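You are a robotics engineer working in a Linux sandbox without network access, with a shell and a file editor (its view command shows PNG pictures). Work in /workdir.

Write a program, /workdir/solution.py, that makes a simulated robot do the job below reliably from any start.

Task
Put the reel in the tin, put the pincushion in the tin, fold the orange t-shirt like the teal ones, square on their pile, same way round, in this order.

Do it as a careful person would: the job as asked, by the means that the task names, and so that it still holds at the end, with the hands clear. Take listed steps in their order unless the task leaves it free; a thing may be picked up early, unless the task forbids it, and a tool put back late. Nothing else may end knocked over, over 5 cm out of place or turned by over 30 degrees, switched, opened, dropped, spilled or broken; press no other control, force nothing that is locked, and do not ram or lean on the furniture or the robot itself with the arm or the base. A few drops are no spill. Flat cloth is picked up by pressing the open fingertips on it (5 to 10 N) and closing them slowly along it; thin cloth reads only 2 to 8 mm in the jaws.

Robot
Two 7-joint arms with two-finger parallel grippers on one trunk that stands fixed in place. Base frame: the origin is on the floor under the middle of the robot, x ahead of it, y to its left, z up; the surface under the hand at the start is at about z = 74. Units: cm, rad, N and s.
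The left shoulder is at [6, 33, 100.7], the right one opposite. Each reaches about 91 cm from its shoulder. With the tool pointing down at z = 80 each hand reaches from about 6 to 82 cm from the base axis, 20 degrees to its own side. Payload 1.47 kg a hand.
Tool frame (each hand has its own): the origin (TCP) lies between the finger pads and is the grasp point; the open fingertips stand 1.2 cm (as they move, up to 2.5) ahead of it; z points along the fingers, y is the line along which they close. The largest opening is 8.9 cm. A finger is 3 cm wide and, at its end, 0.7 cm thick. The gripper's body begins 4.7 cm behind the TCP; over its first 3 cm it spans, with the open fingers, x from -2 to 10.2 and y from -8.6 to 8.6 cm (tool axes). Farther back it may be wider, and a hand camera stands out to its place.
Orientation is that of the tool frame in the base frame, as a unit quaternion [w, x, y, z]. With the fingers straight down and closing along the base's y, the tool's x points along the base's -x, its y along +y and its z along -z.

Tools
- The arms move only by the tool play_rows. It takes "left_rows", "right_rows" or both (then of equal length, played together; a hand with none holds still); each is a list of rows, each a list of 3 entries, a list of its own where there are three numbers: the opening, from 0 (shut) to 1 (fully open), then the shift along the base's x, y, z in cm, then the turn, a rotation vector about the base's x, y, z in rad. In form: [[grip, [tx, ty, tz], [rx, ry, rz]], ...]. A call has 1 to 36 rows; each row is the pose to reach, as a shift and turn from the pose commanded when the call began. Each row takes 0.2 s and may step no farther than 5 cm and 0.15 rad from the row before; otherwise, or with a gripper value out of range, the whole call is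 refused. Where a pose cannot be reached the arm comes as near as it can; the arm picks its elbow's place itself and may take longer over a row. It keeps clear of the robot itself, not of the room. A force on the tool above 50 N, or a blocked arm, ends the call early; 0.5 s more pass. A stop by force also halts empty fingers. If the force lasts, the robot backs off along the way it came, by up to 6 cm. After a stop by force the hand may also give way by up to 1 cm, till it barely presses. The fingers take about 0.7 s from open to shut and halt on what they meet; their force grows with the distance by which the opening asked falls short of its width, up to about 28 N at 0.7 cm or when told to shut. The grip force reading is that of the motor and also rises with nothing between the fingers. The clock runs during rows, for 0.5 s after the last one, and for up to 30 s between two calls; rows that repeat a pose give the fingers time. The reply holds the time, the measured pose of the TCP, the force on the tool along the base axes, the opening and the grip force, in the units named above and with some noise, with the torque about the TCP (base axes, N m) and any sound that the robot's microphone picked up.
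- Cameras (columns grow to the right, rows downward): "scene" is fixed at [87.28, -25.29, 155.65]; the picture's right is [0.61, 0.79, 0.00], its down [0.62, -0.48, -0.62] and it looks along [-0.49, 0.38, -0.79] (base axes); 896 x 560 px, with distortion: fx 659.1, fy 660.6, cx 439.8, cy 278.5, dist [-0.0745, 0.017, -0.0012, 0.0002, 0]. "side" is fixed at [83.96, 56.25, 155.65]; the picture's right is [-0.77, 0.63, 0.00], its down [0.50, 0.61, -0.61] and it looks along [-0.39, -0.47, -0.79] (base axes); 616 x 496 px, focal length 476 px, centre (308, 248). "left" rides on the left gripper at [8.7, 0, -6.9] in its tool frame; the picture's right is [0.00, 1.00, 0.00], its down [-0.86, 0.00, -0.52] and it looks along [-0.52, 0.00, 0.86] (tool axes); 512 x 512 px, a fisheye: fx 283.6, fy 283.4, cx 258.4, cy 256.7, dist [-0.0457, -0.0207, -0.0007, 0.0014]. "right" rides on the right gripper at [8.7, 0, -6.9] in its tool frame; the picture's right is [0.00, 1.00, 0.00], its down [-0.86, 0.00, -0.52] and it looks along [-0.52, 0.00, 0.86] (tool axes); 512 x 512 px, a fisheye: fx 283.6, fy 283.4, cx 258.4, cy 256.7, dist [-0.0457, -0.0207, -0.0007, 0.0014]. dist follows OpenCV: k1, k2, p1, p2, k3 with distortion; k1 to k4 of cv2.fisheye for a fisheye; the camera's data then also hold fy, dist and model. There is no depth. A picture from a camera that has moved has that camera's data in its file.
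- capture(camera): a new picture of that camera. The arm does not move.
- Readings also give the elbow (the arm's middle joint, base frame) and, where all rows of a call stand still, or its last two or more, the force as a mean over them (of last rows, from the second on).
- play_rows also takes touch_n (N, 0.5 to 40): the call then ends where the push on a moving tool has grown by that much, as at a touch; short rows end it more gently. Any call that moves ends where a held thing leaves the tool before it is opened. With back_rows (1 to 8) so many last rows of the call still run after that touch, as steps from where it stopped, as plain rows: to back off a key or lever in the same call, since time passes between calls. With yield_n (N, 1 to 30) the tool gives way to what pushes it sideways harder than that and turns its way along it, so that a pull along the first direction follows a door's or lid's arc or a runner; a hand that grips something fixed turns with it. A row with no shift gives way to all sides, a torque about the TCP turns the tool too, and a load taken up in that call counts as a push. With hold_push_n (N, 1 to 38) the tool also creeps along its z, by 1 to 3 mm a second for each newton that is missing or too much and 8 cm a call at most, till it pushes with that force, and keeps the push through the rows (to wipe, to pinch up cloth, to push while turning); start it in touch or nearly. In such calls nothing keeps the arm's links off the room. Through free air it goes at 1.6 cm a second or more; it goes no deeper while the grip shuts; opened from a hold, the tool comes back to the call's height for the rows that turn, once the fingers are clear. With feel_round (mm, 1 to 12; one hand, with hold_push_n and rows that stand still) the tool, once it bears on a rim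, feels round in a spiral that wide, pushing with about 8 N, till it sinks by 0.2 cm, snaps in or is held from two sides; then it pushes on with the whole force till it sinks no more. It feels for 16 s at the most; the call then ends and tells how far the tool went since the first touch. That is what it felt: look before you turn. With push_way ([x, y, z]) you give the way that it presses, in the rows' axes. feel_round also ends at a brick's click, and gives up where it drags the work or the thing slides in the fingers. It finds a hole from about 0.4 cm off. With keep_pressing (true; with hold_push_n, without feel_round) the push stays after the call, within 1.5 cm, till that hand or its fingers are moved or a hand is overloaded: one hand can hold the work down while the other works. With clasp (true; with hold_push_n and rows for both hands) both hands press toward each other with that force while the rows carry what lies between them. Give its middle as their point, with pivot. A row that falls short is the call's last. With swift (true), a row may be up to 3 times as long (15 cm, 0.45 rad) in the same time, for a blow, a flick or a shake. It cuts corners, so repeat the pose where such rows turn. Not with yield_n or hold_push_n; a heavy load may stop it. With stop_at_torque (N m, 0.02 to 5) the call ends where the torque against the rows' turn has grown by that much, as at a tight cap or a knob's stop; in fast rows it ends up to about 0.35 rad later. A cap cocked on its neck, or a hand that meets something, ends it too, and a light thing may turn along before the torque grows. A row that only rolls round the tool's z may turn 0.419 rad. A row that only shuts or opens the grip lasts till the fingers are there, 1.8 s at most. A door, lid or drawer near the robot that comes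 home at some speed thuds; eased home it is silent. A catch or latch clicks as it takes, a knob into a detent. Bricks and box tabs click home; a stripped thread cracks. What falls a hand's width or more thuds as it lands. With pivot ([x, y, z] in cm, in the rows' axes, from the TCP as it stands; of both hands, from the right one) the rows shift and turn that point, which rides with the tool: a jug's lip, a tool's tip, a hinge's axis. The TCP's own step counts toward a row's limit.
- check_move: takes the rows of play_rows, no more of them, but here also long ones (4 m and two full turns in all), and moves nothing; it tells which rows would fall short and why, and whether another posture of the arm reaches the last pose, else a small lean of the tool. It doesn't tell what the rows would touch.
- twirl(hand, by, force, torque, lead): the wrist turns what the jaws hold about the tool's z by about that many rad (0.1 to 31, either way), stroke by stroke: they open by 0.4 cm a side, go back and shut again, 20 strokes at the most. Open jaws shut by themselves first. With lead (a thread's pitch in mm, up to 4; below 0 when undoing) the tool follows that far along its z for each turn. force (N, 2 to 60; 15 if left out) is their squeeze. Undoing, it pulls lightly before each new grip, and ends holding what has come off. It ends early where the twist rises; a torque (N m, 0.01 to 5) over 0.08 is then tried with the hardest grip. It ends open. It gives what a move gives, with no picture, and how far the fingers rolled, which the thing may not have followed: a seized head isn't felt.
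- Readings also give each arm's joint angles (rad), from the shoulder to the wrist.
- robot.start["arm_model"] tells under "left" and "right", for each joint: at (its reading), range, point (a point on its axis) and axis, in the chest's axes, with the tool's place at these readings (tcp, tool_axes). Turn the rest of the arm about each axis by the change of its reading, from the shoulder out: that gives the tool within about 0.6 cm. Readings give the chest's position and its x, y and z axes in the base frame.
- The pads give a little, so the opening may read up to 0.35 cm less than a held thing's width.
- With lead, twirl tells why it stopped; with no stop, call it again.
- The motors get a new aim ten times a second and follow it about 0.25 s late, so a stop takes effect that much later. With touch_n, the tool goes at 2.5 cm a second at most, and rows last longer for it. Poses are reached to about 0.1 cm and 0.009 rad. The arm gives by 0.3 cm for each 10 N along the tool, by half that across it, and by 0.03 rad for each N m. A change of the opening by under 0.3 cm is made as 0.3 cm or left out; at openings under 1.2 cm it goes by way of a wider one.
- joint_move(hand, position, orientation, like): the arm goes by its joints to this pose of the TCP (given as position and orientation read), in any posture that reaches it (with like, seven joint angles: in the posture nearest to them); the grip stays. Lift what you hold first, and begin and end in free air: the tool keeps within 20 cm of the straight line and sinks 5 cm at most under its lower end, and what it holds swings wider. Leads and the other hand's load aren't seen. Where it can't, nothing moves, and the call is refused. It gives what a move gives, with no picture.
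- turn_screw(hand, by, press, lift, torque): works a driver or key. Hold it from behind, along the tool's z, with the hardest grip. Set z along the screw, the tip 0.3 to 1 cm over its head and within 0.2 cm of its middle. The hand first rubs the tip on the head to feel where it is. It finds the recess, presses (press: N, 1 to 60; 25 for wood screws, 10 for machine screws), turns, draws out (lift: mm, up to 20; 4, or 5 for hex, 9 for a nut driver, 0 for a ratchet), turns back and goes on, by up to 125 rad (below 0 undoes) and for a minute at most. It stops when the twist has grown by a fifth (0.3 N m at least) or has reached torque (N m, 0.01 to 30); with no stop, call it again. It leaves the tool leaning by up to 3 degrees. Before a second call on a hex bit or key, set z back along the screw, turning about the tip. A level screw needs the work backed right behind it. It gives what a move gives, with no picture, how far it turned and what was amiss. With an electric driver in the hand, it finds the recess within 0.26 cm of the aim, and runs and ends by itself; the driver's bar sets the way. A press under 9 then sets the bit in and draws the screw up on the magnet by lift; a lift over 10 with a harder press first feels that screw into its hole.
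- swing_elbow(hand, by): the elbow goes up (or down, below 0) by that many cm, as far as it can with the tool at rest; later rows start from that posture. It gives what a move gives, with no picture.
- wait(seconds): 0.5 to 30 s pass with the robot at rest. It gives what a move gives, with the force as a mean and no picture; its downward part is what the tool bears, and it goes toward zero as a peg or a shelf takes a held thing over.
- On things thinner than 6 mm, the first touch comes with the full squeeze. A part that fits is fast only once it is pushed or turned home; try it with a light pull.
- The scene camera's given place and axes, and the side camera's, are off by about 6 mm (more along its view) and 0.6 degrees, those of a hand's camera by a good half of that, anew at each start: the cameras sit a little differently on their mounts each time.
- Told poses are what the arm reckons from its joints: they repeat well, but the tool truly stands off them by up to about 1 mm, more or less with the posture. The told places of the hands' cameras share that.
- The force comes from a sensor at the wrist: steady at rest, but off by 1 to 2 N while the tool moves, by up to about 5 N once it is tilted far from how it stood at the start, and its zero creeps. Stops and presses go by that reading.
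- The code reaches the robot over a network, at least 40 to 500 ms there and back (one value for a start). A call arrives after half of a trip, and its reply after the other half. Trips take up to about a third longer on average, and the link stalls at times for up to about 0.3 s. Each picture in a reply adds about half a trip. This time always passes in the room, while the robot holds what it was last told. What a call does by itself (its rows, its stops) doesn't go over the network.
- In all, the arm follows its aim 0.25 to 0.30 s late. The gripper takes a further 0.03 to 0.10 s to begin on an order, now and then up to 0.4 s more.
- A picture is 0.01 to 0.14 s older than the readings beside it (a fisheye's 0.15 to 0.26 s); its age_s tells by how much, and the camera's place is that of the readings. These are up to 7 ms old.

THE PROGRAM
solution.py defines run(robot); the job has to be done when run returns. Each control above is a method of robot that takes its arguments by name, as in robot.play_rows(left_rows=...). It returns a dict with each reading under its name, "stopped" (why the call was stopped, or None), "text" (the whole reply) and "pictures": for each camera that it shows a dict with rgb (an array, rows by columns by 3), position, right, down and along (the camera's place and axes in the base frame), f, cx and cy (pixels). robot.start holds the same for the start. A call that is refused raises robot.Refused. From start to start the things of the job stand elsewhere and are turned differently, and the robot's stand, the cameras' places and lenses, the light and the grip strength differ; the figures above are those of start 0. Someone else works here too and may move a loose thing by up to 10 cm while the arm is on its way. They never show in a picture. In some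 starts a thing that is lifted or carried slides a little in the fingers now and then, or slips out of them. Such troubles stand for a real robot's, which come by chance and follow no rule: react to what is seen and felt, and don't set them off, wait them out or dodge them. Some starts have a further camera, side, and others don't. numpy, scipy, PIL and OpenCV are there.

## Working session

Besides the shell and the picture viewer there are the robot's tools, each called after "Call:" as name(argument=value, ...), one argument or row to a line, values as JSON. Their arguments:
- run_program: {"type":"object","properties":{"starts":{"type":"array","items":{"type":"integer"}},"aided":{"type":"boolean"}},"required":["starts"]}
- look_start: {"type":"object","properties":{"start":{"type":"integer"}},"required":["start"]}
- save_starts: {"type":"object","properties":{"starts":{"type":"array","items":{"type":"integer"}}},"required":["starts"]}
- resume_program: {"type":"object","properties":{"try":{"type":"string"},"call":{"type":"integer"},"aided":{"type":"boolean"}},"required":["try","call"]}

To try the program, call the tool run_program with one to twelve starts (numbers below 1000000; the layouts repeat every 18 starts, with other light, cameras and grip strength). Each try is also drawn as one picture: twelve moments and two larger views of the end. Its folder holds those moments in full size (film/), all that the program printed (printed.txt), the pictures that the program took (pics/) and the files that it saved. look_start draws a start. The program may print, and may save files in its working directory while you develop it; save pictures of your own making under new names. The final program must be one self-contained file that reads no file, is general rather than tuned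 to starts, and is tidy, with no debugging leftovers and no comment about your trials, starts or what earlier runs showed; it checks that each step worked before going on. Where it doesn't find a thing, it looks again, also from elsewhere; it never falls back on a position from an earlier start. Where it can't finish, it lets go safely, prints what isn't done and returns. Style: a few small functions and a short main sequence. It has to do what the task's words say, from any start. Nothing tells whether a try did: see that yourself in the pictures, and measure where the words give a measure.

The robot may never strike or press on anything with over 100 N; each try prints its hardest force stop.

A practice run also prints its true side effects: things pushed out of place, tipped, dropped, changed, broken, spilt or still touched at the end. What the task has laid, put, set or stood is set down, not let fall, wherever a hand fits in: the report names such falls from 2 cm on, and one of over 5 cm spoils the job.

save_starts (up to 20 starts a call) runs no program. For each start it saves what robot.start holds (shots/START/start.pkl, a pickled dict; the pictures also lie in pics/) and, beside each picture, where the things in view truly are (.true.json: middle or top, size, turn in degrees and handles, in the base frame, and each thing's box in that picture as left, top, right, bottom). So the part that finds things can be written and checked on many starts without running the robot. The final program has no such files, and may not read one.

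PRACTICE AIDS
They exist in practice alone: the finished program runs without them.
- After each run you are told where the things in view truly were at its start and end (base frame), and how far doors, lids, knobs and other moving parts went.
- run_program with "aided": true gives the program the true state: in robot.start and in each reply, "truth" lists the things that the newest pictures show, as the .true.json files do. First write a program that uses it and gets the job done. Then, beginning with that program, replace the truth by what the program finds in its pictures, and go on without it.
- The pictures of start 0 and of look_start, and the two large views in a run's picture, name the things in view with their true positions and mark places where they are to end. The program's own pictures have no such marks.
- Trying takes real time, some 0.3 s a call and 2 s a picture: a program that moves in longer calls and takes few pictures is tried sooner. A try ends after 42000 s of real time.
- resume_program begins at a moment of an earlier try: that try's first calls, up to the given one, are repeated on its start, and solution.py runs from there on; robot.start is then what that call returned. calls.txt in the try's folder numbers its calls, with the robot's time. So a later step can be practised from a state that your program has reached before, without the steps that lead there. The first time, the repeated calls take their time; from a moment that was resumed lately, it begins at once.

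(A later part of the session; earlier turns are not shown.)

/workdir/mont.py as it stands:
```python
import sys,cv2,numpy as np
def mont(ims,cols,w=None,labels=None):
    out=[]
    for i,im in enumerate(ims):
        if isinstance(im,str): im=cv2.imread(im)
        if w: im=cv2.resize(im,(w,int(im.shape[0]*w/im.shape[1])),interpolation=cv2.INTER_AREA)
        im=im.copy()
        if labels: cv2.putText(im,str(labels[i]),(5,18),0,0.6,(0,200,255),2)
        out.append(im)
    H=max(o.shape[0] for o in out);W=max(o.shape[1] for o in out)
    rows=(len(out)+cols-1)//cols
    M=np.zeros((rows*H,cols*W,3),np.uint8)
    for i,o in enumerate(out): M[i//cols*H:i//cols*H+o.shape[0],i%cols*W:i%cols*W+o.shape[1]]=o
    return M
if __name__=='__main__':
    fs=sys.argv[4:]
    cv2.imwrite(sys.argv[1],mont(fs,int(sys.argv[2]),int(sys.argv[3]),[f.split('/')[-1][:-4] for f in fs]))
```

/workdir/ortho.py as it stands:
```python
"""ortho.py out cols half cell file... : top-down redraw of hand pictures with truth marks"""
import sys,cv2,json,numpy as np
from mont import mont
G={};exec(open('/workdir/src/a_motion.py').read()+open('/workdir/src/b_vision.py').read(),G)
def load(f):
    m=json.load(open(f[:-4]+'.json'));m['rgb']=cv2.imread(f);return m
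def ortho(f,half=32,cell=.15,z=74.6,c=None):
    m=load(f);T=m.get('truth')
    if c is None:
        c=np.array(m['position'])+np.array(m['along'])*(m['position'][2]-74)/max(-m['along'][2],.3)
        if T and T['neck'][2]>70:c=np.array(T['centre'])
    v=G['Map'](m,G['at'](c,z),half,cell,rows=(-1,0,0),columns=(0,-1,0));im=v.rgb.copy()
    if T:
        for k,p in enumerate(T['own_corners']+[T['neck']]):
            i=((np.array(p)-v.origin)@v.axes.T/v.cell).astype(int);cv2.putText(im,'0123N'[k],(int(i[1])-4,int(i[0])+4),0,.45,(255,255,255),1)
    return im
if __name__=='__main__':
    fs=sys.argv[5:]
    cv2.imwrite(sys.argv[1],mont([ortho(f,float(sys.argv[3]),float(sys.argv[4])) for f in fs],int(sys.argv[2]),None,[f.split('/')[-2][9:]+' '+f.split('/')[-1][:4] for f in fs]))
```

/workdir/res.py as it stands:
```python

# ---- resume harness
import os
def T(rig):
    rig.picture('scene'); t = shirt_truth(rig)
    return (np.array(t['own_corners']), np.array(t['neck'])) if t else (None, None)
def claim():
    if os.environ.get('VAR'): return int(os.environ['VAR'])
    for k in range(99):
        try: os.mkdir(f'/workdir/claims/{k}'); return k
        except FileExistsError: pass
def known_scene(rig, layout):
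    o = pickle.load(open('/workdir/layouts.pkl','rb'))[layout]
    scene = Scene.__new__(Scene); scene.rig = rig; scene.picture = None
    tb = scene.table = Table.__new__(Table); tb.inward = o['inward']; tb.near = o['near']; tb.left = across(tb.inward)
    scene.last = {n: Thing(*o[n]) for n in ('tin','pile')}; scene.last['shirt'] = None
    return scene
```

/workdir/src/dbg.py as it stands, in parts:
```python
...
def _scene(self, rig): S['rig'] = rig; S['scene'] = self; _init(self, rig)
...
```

```bash
cd /workdir && grep -h -A9 "^def arc" old/exp009.py old/src013/*.py | head -12 | cut -c1-200; grep -E -A1 "^#10[123] " runs/014_start0/log.txt | cut -c1-330 | grep -v "^--" | head -4; python3 - <<'EOF'
import glob,json,cv2,numpy as np
from ortho import *
ims=[];labs=[]
for s in (12,0,15,16):
    fs=[f for f in sorted(glob.glob(f'runs/009_start{s}/c*_*t.png')) if 'fold_sides' in str(json.load(open(f[:-4]+'.json'))['who'])][1:5]
    for f in fs+[None]*(4-len(fs)):
        ims.append(ortho(f,26,.2,74.8) if f else np.zeros((261,261,3),'u1'));labs.append(str(s))
for s in (9,):
    fs=[f for f in sorted(glob.glob(f'runs/014_start{s}/c*_scene.png')) if 'snap' in str(json.load(open(f[:-4]+'.json'))['who'])][1:5]
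    for f in fs: ims.append(ortho(f,26,.2,74.8));labs.append('014 '+str(s))
cv2.imwrite('view/m.png',mont(ims,8,None,labs))
EOF
```

```text
def arc(start, end, turn_at, height):
    """Waypoints that turn a flap over from start to end; turn_at gives the orientation for a place and a share."""
    way = []
    for angle in np.radians([35, 70, 105, 140, 180]):
        share = (1 - np.cos(angle)) / 2
        p, clearance = start + (end - start) * share, .36 * gap(start, end) * np.sin(angle) + share * height
        turn = turn_at(at(p, TABLE + clearance + TIPS), share)
        way.append((tips_at(p, turn, clearance), turn, None))
    return way

#101 play_ 17 ['pinch:874', 'fold_across:1238'] t=213.8 r=3160 L[45.1,3.6,81.8] F[0.7,-0.8,-0.2] o=4.92 e=27 q=[0.5,0.2,0.2,2.2,-0.2,0.6,2.4] R[45.6,-10.1,81.6] F[-0.1,0.4,0.1] o=4.92 e=-30 q=[0.1,0.2,0.4,2.4,-0.2,0.5,2.3]
#102 play_ 3 ['pinch:876', 'fold_across:1238'] t=216.2 r=3192 L[45.1,3.4,76.6] F[0.5,-0.7,-0.1] o=4.92 e=25 q=[0.5,0.4,0.2,2.2,-0.3,0.5,2.5] R[45.5,-10.1,76.6] F[-0.1,-0.2,0.8] o=4.92 e=-29 q=[0.2,0.3,0.3,2.4,-0.4,0.4,2.4]
#103 play_ 4 ['pinch:881', 'fold_across:1238'] t=217.8 r=3236 L[45.7,3.3,76.8] F[0.1,-0.9,3.3] o=0.2 e=25 q=[0.5,0.4,0.2,2.2,-0.3,0.5,2.5] R[45.9,-9.9,76.7] F[-0.2,0.2,0.1] o=2.96 e=-29 q=[0.2,0.3,0.3,2.3,-0.4,0.4,2.3]
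   TEXT ['stops so far: 1, the hardest at 50 N', 'stopped in row 4 (right hand): the force on the tool passed its limit at 50 N (the readings are from after the stop); the commanded pose is now the measured one']
```

View /workdir/view/m.png

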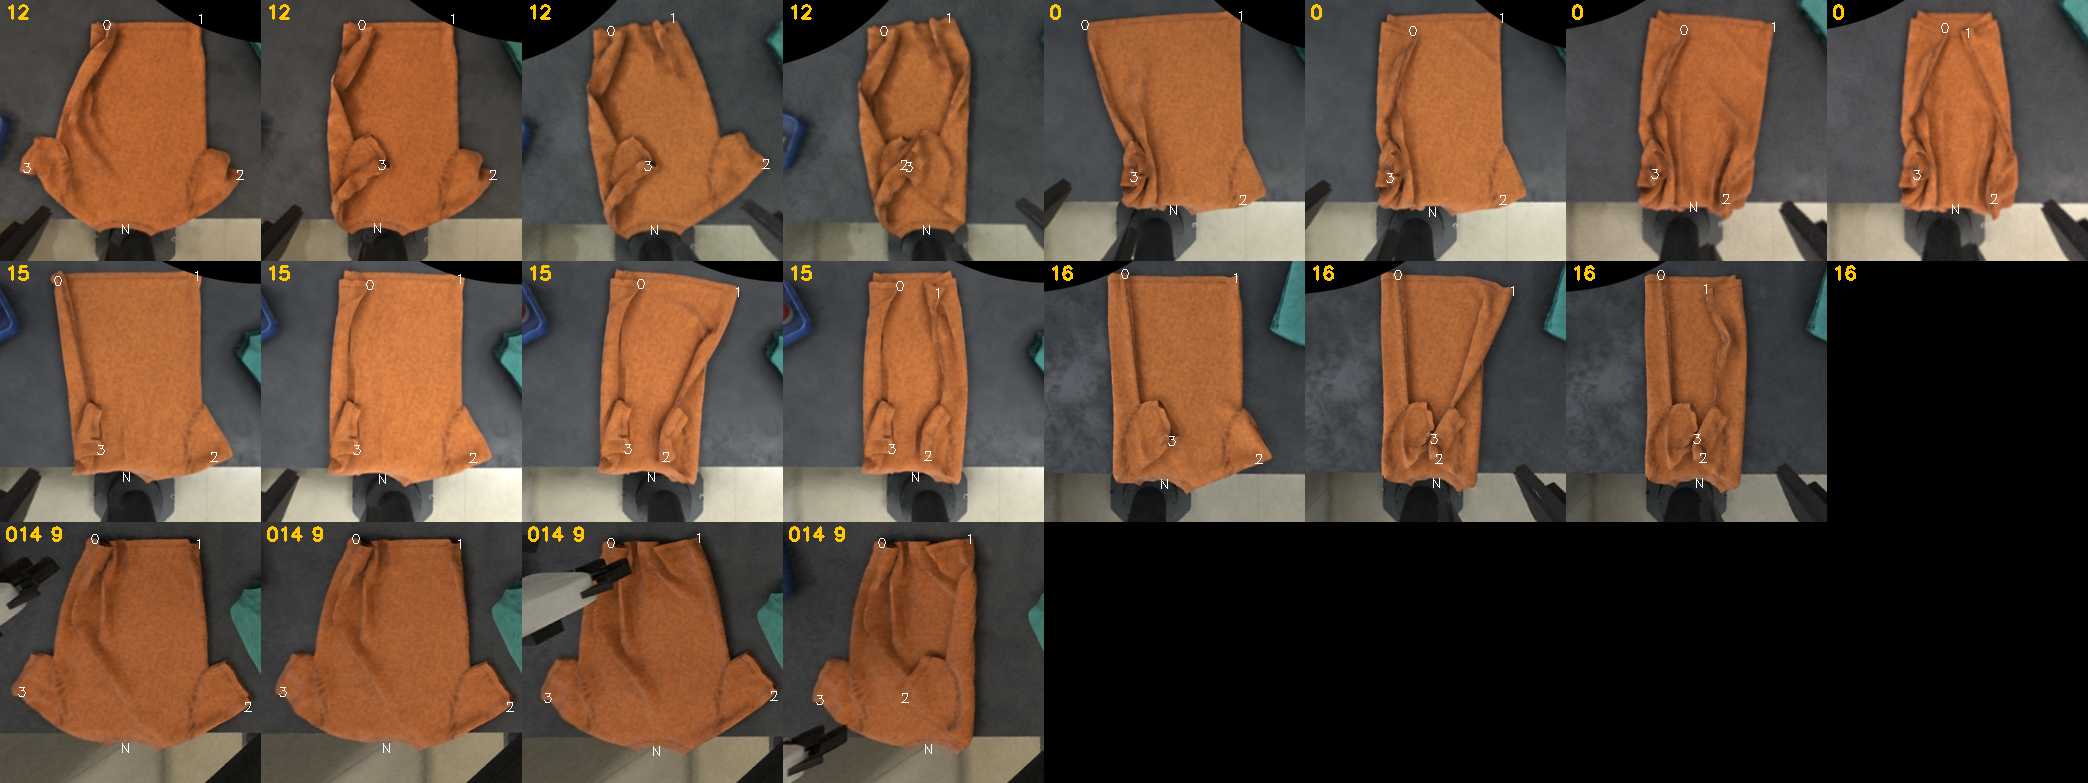

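```bash
cd /workdir; ls; cat build.sh; wc -l src/*
```

```text
build.sh
cam.py
claims
dry.py
dryres.py
exp.py
fake.py
kin.py
lay.py
layouts.pkl
layouts.py
lib0.py
lib1.py
log.txt
mont.py
old
ortho.py
pics
res.py
runs
seq.py
shots
solution.py
src
st2.py
stage.py
start0
t.py
t2.py
t3.py
tv.py
view
which.py
#!/bin/bash
# build.sh exp|res|dbg|final
cd /workdir
if [ "$1" = exp ]; then cat src/[a-z]_*.py which.py src/dbg.py exp.py > solution.py
elif [ "$1" = res ]; then cat src/[a-z]_*.py which.py src/dbg.py res.py exp.py > solution.py; rm -rf claims; mkdir claims; chmod 777 claims
elif [ "$1" = dbg ]; then cat src/[a-z]_*.py which.py src/dbg.py > solution.py
else cat src/[a-z]_*.py > solution.py; fi
python3 -c "import ast;ast.parse(open('/workdir/solution.py').read())"
  320 src/a_motion.py
  200 src/b_vision.py
  169 src/c_tin.py
  166 src/d_shape.py
   84 src/dbg.py
  274 src/e_air.py
  132 src/f_fold.py
   64 src/g_pile.py
   43 src/z_main.py
 1452 total
```

```bash
cd /workdir; cat src/a_motion.py src/b_vision.py
```

```text
"""Put the reel and the pincushion in the tin, then fold the orange t-shirt onto the teal pile.

Lengths are in cm in the base frame; tilts and rolls are in degrees.
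"""
from itertools import product

import cv2
import numpy as np
from scipy import ndimage
from scipy.interpolate import CubicHermiteSpline
from scipy.optimize import least_squares
from scipy.spatial.transform import Rotation as Rot

HANDS = ('left', 'right')
OTHER = {'left': 'right', 'right': 'left'}
SIDE = {'left': 1, 'right': -1}
SHOULDER = {h: np.array([6., 33. * SIDE[h], 100.7]) for h in HANDS}
UP = np.array([0., 0., 1.])
TABLE = 74.          # height of the table top
OPEN = 8.88          # widest opening of the jaws
TIPS = 2.4           # how far nearly shut fingertips stand ahead of the TCP
REACH = 63.          # farthest that the wrist is taken from the shoulder


class Failed(Exception):
    """A step didn't work."""


# ---------------------------------------------------------------- geometry

def unit(v):
    v = np.asarray(v, float)
    return v / (np.linalg.norm(v) + 1e-12)


def at(p, z):
    return np.array([p[0], p[1], z], float)


def level(v):
    return unit(at(v, 0))


def across(v):
    """The level direction a quarter turn to the left of v."""
    return level([-v[1], v[0]])


def turned(v, degrees):
    return Rot.from_rotvec(UP * np.radians(degrees)).apply(v)


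def angle(a, b):
    """By how many degrees the level direction b lies to the left of a."""
    return np.degrees(np.arctan2(across(a) @ b, level(a) @ b))


def gap(a, b):
    return float(np.hypot(a[0] - b[0], a[1] - b[1]))


def outward(hand, p):
    return level(at(p, 0) - SHOULDER[hand])


def nearest_hand(*points):
    return min(HANDS, key=lambda h: max(gap(p, SHOULDER[h]) for p in points))


def handiest(*points):
    """The hand that is least stretched or cramped at the points."""
    return min(HANDS, key=lambda h: max(abs(gap(p, SHOULDER[h]) - 55) for p in points))


def wrist_axes(hand, p, z):
    """Tool axes for the direction z with the last joint in mid range: camera outside or on top."""
    x = unit(np.cross(z, across(outward(hand, p - 24.7 * z))))
    return np.stack([x, np.cross(z, x), z], 1)


def wrist(hand, p, z):
    """The wrist's place as seen from the shoulder."""
    return p - 24.7 * z - 7.6 * wrist_axes(hand, p, z)[:, 0] - SHOULDER[hand]


def lean(way, tilt):
    return np.sin(np.radians(tilt)) * level(way) - np.cos(np.radians(tilt)) * UP


def at_ease(hand, p, z):
    """Whether the arm is neither stretched nor cramped with the tool at p, pointing along z."""
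    w = wrist(hand, p, z)
    return 28 < np.linalg.norm(w) < REACH and w @ outward(hand, p) > 22


def least_tilt(hand, p, way, wish=0):
    """The lean toward way that is nearest to wish and leaves the arm at ease, or None."""
    tilts = sorted(range(-44, 91, 2), key=lambda t: abs(t - wish))
    return next((tilt for tilt in tilts if at_ease(hand, p, lean(way, tilt))), None)


def rolled(hand, p, z, roll):
    return Rot.from_matrix(wrist_axes(hand, p, z)) * Rot.from_rotvec([0, 0, np.radians(roll)])


def roll_of(hand, p, turn):
    axes = turn.as_matrix()
    x = wrist_axes(hand, p, axes[:, 2]).T @ axes[:, 0]
    return np.degrees(np.arctan2(x[1], x[0]))


def facing(hand, p, tilt=0):
    """Tool orientation at p that leans away from the shoulder by tilt, or as the reach needs it."""
    needed = least_tilt(hand, p, outward(hand, p), tilt)
    if needed is None:
        needed = 60 if gap(p, SHOULDER[hand]) > 50 else -44
    return rolled(hand, p, lean(outward(hand, p), needed), 0)


def squared(hand, p, camera, way, tilt=0):
    """Orientation with the camera on the given side, leaning toward way by tilt or as the reach needs it."""
    needed = least_tilt(hand, p, way, tilt)
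    if needed is None:
        return None
    z = lean(way, needed)
    x = Rot.from_rotvec(across(way) * -np.radians(needed)).apply(level(camera))
    return Rot.from_matrix(np.stack([x, np.cross(z, x), z], 1))


def beside(hand, p, closing):
    """The camera's side, away from the shoulder, for jaws that close along the given line."""
    return across(closing) * (1 if across(closing) @ outward(hand, p) >= 0 else -1)


def upright(hand, p, closing, tilt=0):
    """Orientation with both fingertips level, closing along the given line, leaning only for reach."""
    way = beside(hand, p, closing)
    return squared(hand, p, way, way, tilt)


def slanted(hand, p, camera, scoop=0):
    """Orientation with its x near the camera's way and the tool pointing to the left of that by about scoop, or None."""
    camera, side, wish = level(camera), across(camera), np.degrees(np.arcsin(unit(camera)[2]))
    for slope, tilt in sorted(product(range(-60, 61, 3), range(-24, 71, 3)),
                              key=lambda t: 2.5 * abs(t[0] - scoop) + abs(t[1] - wish)):
        down = lean(side, slope)
        z = np.cos(np.radians(tilt)) * down + np.sin(np.radians(tilt)) * camera
        if at_ease(hand, p, z):
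            y = np.cross(down, camera)
            return Rot.from_matrix(np.stack([np.cross(y, z), y, z], 1))
    return None


def in_reach(hand, p, turn):
    """The pose, leant outward about the fingertips if the arm would not reach it otherwise."""
    tips, nudge = p + TIPS * turn.apply(UP), Rot.from_rotvec(across(outward(hand, p)) * -.02)
    for _ in range(50):
        stretch = [np.linalg.norm(wrist(hand, p, t.apply(UP))) for t in (turn, nudge * turn)]
        if stretch[0] < REACH + .5 or stretch[1] > stretch[0]:
            break
        turn = nudge * turn
        p = tips - TIPS * turn.apply(UP)
    return p, turn


def tips_at(p, turn, clearance):
    """The TCP's place when the nearly shut fingertips are so far above the table at p."""
    x, y, z = turn.as_matrix().T
    knuckles = .6 + 5.8 * abs(y[2]) - 7 * abs(z[2])
    return at(p, TABLE + max(clearance + .8 * abs(x[2]) + .7 * abs(y[2]), knuckles)) - TIPS * z


def carrying(hand, p, clearance, camera):
    """A waypoint with the fingertips so far above p, or as near as they get, and the camera on the given side."""
    way = outward(hand, p)
    for back in range(40):
        turn = squared(hand, at(p - back * way, TABLE + clearance + TIPS), camera, way)
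        if turn is not None:
            return tips_at(p - back * way, turn, clearance), turn, None
    raise Failed('a place is out of reach')


def touching(hand, p, clearance, camera, scoop=0):
    """Like carrying, but with both fingertips level, or the left-pointing slope given by scoop, where reach allows."""
    turn = slanted(hand, at(p, TABLE + clearance + TIPS), camera, scoop)
    return carrying(hand, p, clearance, camera) if turn is None else (tips_at(p, turn, clearance), turn, None)


def elbow_up(hand, p, tilt):
    """Joint angles for p with the elbow on top and the tool leaning outward."""
    way = outward(hand, p)
    w = wrist(hand, p, lean(way, tilt))
    upper, fore = 29.77, 35.13
    bend = np.arccos(np.clip((w @ w - upper ** 2 - fore ** 2) / (2 * upper * fore), -1, 1))
    q2 = np.arctan2(w @ way, w[2]) - np.arctan2(fore * np.sin(bend), upper + fore * np.cos(bend)) - .177
    q4 = bend + .4
    return [-SIDE[hand] * np.arctan2(way[1], way[0]), q2, 0., q4, 0., np.pi - np.radians(tilt) - q2 - q4, 0.]


def between(hand, a, b, t):
    """The pose at the share t of the way from a to b, with lean and roll blended as the arm sees them."""
    def plane(p):
        return np.stack([outward(hand, p), across(outward(hand, p)), UP], 1)

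    p = a[0] + (b[0] - a[0]) * t
    za, zb = (plane(pose[0]).T @ pose[1].apply(UP) for pose in (a, b))
    ra, rb = roll_of(hand, a[0], a[1]), roll_of(hand, b[0], b[1])
    return p, rolled(hand, p, plane(p) @ unit(za + (zb - za) * t), ra + (rb - ra) * t), a[2] + (b[2] - a[2]) * t


# ---------------------------------------------------------------- the robot

class Rig:
    """Moves the hands through waypoints (place, orientation, opening in cm); None keeps a value."""

    def __init__(self, robot):
        self.robot = robot
        self.state = dict(robot.start)
        self.jaws = {h: 0. if robot.start[h + '_finger_force'] > 8 else self.opening(h) for h in HANDS}

    def call(self, tool, **arguments):
        reply = getattr(self.robot, tool)(**arguments)
        self.state.update(reply)
        return reply

    def place(self, hand):
        return np.array(self.state[hand + '_position'], float)

    def turn(self, hand):
        return Rot.from_quat(np.roll(self.state[hand + '_orientation'], -1))

    def opening(self, hand):
        return self.state[hand + '_opening']

    def force(self, hand):
        return np.array(self.state[hand + '_contact_force'], float)

    def picture(self, camera):
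        picture = dict(self.call('capture', camera=camera)['pictures'][camera])
        picture['jaws'] = self.opening(camera) if camera in HANDS else None
        return picture

    def unwind(self, hand, p, tilt):
        """Go by the joints to p, with the elbow up and the wrist in mid range."""
        turn = rolled(hand, p, lean(outward(hand, p), tilt), 0)
        self.call('joint_move', hand=hand, position=p.tolist(), orientation=np.roll(turn.as_quat(), 1).tolist(),
                  like=[float(q) for q in elbow_up(hand, p, tilt)])

    def raise_elbow(self, hand):
        """Bring the elbow back on top if it has drifted to a side."""
        way = level(wrist(hand, self.place(hand), self.turn(hand).apply(UP)))
        if abs((np.array(self.state[hand + '_elbow']) - SHOULDER[hand]) @ across(way)) > 8:
            self.call('swing_elbow', hand=hand, by=10)

    def _rows(self, ways, step, turn):
        now = {h: (self.place(h), self.turn(h), self.jaws[h]) for h in ways}
        poses = {h: [now[h]] for h in ways}
        for k in range(max(map(len, ways.values()))):
            aims, count = {}, 1
            for hand, way in ways.items():
                point = way[k] if k < len(way) else (None, None, None)
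                p, aim, jaws = (old if new is None else new for old, new in zip(now[hand], point))
                aims[hand] = (*in_reach(hand, p, aim), jaws)
                count = max(count, *point[3:], int(np.ceil(np.linalg.norm(aims[hand][0] - now[hand][0]) / step)))
            for _ in range(8):
                legs = {h: [now[h]] + [between(h, now[h], aims[h], (i + 1) / count) for i in range(count)] for h in ways}
                widest = max((b[1] * a[1].inv()).magnitude() for leg in legs.values() for a, b in zip(leg, leg[1:]))
                if widest <= turn:
                    break
                count = min(max(count + 1, int(count * widest / turn)), 72)
            for hand in ways:
                poses[hand] += legs[hand][1:]
            now = aims
        return poses

    def move(self, ways, step=4.8, **options):
        """Play the waypoints of one or both hands; a fourth entry is a leg's least number of rows.

        Returns True if the hands got there without a stop.
        """
        ways = {h: way if isinstance(way, list) else [way] for h, way in ways.items()}
        poses = self._rows(ways, step, .43 if options.get('swift') else .143)
        for first in range(0, max(map(len, poses.values())) - 1, 36):
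            rows = {}
            for hand, path in poses.items():
                p0, turn0, _ = path[first]
                part = path[first + 1:first + 37]
                rows[hand + '_rows'] = [[float(np.clip(jaws / OPEN, 0, 1)), (p - p0).tolist(),
                                         (turn * turn0.inv()).as_rotvec().tolist()] for p, turn, jaws in part]
                self.jaws[hand] = part[-1][2]
            if self.call('play_rows', **rows, **options)['stopped']:
                return False
        return all(np.linalg.norm(self.place(h) - poses[h][-1][0]) < 1.5 for h in ways)

    def travel(self, hand, p, turn, jaws=None):
        """Waypoints that take a hand to p over everything on the table."""
        here, safe = self.place(hand), TABLE + 15
        way = [(at(here, safe), None, None)] if here[2] < safe - 2 and gap(here, p) > 4 else []
        if p[2] < safe - 2 and gap(here, p) > 4:
            way.append((at(p, safe), turn, jaws))
        return way + [(p, turn, jaws)]

    def rest(self, hand):
        """Waypoints that take a hand out of the other's way."""
        p = np.array([37., 36. if hand == 'left' else -44., 120.])
        return self.travel(hand, p, facing(hand, p), OPEN)

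    def reach(self, aims):
        """Take hands to their aims (place, orientation, opening); a hand without one, which is empty, makes room."""
        ways = {hand: self.travel(hand, *aim) for hand, aim in aims.items()}
        for hand, aim in aims.items():
            other = OTHER[hand]
            if other not in aims and gap(self.place(other), self.rest(other)[-1][0]) > 5:
                ways[other] = self.rest(other)
                if gap(self.place(other), aim[0]) < 35:
                    ways[hand] = [(None, None, None)] * len(ways[other]) + ways[hand]
        arrived = self.move(ways)
        for hand in ways:
            self.raise_elbow(hand)
        return arrived

# ---------------------------------------------------------------- seeing

HUES = {'orange': (12, 34, .4), 'red': (-15, 11, .42), 'blue': (205, 245, .33), 'teal': (150, 192, .25),
        'yellow': (36, 70, .25)}     # from, to, least saturation


def project(picture, points):
    """Pixel columns and rows of points, and whether the camera has a free view of them."""
    axes = np.array([picture['right'], picture['down'], picture['along']], 'f4')
    x, y, z = np.moveaxis((points - np.array(picture['position'])).astype('f4') @ axes.T, -1, 0)
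    k = picture.get('dist', np.zeros(5))
    if picture.get('model') == 'fisheye':
        r = np.hypot(x, y) + 1e-6
        theta = np.arctan2(r, z)
        scale = theta * np.polyval([*k[3::-1], 1], theta ** 2) / r
        u, v = x * scale, y * scale
        between_fingers = (np.abs(u) < .29) & (v < .5) & ((picture.get('jaws') or 0) > 8.5)
        free = (theta < 1.) & ((v < .06) | between_fingers)
    else:
        u, v = x / np.maximum(z, 1), y / np.maximum(z, 1)
        r2 = np.minimum(u * u + v * v, 2)
        scale = np.polyval([k[4], k[1], k[0], 1], r2)
        u, v, free = u * scale, v * scale, (z > 1) & (r2 < 1.2)
    u, v = u * picture['f'] + picture['cx'], v * picture.get('fy', picture['f']) + picture['cy']
    height, width = picture['rgb'].shape[:2]
    return u.astype('f4'), v.astype('f4'), free & (u > 1) & (v > 1) & (u < width - 2) & (v < height - 2)


class Map:
    """A picture redrawn to scale on a square of a plane, level unless other axes are given."""

    def __init__(self, picture, middle, half, cell, rows=(1, 0, 0), columns=(0, 1, 0)):
        self.cell, self.axes = cell, np.array([rows, columns], float)
        self.origin = middle - half * self.axes.sum(0)
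        size = int(2 * half / cell) + 1
        self.points = self.spot(np.moveaxis(np.indices((size, size)), 0, -1))
        u, v, self.seen = project(picture, self.points)
        self.rgb = cv2.remap(picture['rgb'], u, v, cv2.INTER_LINEAR)
        hsv = cv2.cvtColor(cv2.blur(self.rgb.astype('f4') / 255, (2, 2)), cv2.COLOR_RGB2HSV)
        self.hue, self.saturation, self.value = (hsv[..., 0] + 30) % 360 - 30, hsv[..., 1], hsv[..., 2]

    def spot(self, index):
        return self.origin + np.asarray(index) @ self.axes * self.cell

    def sample(self, image, points):
        index = (points - self.origin) @ self.axes.T / self.cell
        return ndimage.map_coordinates(image.astype('f4'), np.moveaxis(index, -1, 0), order=1)

    def colour(self, name):
        low, high, strength = HUES[name]
        return (self.hue > low) & (self.hue < high) & (self.saturation > strength) & (self.value > .1) & self.seen

    def morph(self, mask, operation, width):
        size = int(width / self.cell) | 1
        disc = cv2.getStructuringElement(cv2.MORPH_ELLIPSE, (size, size))
        return cv2.morphologyEx(mask.astype('u1'), operation, disc) > 0

    def area(self, mask):
        return mask.sum() * self.cell ** 2

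    def blobs(self, mask, least, most=np.inf):
        """The filled patches of a mask with an area in the given range, largest first."""
        labels, _ = ndimage.label(ndimage.binary_fill_holes(mask))
        areas = np.bincount(labels.ravel()) * self.cell ** 2
        return [labels == i for i in np.argsort(-areas) if i and least < areas[i] < most]

    def whole(self, mask):
        """Whether a patch lies entirely within what was seen."""
        rim = ndimage.binary_dilation(mask, iterations=2)
        return self.seen[rim].all() and not (rim[[0, -1]].any() or rim[:, [0, -1]].any())

    def box(self, mask):
        """Middle, long direction, length and width of the smallest rectangle round a patch."""
        middle, (a, b), turn = cv2.minAreaRect(np.argwhere(mask).astype('f4'))
        turn = np.radians(turn if a >= b else turn + 90)
        return Thing(self.spot(middle), np.array([np.cos(turn), np.sin(turn)]) @ self.axes,
                     (max(a, b) + .5) * self.cell, (min(a, b) + .5) * self.cell)


class Thing:
    """A rectangle on the table."""

    def __init__(self, middle, way, length, width):
        self.middle, self.way, self.length, self.width = middle, way, length, width

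    def distance(self, points):
        """How far points lie outside the rectangle (below 0: inside)."""
        offset = points - self.middle
        along = np.abs(offset @ self.way) - self.length / 2
        side = np.abs(offset @ across(self.way)) - self.width / 2
        return np.hypot(np.maximum(along, 0), np.maximum(side, 0)) + np.minimum(np.maximum(along, side), 0)

    def outline(self):
        grid = np.linspace(-.5, .5, 5)
        return np.array([self.middle + a * self.length * self.way + b * self.width * across(self.way)
                         for a in grid for b in grid if .5 in (abs(a), abs(b))])


class Table:
    """The table's near edge: the longest straight step from bright floor to dark top."""

    def __init__(self, pictures):
        points, darker = [], []
        for picture in pictures:
            view = Map(picture, np.array([50., -15., TABLE]), 80, .5)
            slope = np.stack(np.gradient(cv2.GaussianBlur(np.log(view.value + .03), (0, 0), 1.5)), -1)
            steep = np.linalg.norm(slope, axis=-1)
            strong = ndimage.binary_erosion(view.seen, iterations=5) & (steep > .035) & ~view.morph(
                view.saturation > .4, cv2.MORPH_DILATE, 4)
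            points.append(view.points[strong][:, :2])
            darker.append(-slope[strong] / steep[strong][:, None])
        points, darker = np.concatenate(points), np.concatenate(darker)
        best = 0
        for turn in np.radians(np.arange(-65, 65.1, .5)):
            way = np.array([np.cos(turn), np.sin(turn)])
            votes, depths = np.histogram(points[darker @ way > .97] @ way, np.arange(28, 70, .5))
            votes = ndimage.gaussian_filter1d(votes.astype(float), 2)
            if votes.max() > best:
                best, self.inward, self.near = votes.max(), at(way, 0), depths[votes.argmax()] + .25
        if not best:
            raise Failed("the table's edge was not found")
        self.left = across(self.inward)

    def depth(self, points):
        return points @ self.inward - self.near

    def spot(self, sideways, depth, height=0.):
        return self.left * sideways + self.inward * (self.near + depth) + UP * (TABLE + height)

    def covers(self, points):
        return (self.depth(points) > -2) & (self.depth(points) < 66)


def see_small(view, on_table, colour):
    """The reel (orange, with pale ends) or the pincushion (red, on a pale base)."""
    coloured = view.colour(colour) & on_table
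    if colour == 'red':
        found = view.blobs(view.morph(coloured, cv2.MORPH_OPEN, 1.2), 5, 30)
    else:
        least = view.rgb.min(-1)
        pale = (least > 1.35 * np.median(least[on_table & view.seen])) & on_table
        shirt = view.morph(view.morph(coloured, cv2.MORPH_CLOSE, .6), cv2.MORPH_OPEN, 5)
        coloured &= ~view.morph(shirt, cv2.MORPH_DILATE, 1)
        pale &= view.morph(coloured, cv2.MORPH_DILATE, 2)
        found = view.blobs(view.morph(view.morph(coloured | pale, cv2.MORPH_CLOSE, .6), cv2.MORPH_OPEN, 1.6), 5, 30)
        found = [b for b in found if view.area(b & pale) > .35 and view.area(b & coloured) > 2]
        found.sort(key=lambda b: -view.area(b & pale))
    return next((view.box(b) for b in found if view.whole(b)), None)


def see_tin(view, on_table):
    mask = view.morph(view.colour('blue') & on_table, cv2.MORPH_CLOSE, 1.5)
    found = view.blobs(view.morph(mask, cv2.MORPH_OPEN, .8), 90, 280)
    return next((view.box(b) for b in found if view.whole(b)), None)


def see_pile(view, on_table):
    """The teal pile, with its direction toward the collar."""
    found = view.blobs(view.morph(view.colour('teal') & on_table, cv2.MORPH_OPEN, 2), 250, 800)
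    if not found or not view.whole(found[0]):
        return None
    pile = view.box(found[0])
    shade = np.log(view.value + .03)
    marks = np.abs(ndimage.gaussian_filter(shade, .3 / view.cell) - ndimage.gaussian_filter(shade, 1. / view.cell))
    ends = [Thing(pile.middle + sign * 5.5 * pile.way, pile.way, 6, 11).distance(view.points) < 0 for sign in (1, -1)]
    if marks[ends[1]].mean() > marks[ends[0]].mean():
        pile.way = -pile.way
    return pile


def see_shirt(view, on_table):
    """The patch that the orange shirt covers, or None."""
    mask = view.morph(view.colour('orange') & on_table, cv2.MORPH_CLOSE, .8)
    found = view.blobs(view.morph(mask, cv2.MORPH_OPEN, .8), 120)
    return found[0] if found else None


def see_heap(view, on_table):
    mask = see_shirt(view, on_table)
    return view.box(mask) if mask is not None and view.whole(mask) else None


SEEN_AT = {'reel': 1.6, 'pincushion': 2.2, 'tin': 3.2, 'pile': 4., 'shirt': 1.}    # height of each outline


def see(name, picture, table, near=None):
    """Find a thing in a picture, near a given place or anywhere on the table; None if it isn't there."""
    z = TABLE + SEEN_AT[name]
    if near is None:
        view = Map(picture, at(picture['position'], z), 55, .25)
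    else:
        view = Map(picture, at(near, z), 34 if name in ('pile', 'shirt') else 22, .15)
    on_table = table.covers(view.points) & view.seen
    if not on_table.any():
        return None
    if name in ('reel', 'pincushion'):
        return see_small(view, on_table, 'orange' if name == 'reel' else 'red')
    return {'tin': see_tin, 'pile': see_pile, 'shirt': see_heap}[name](view, on_table)
```

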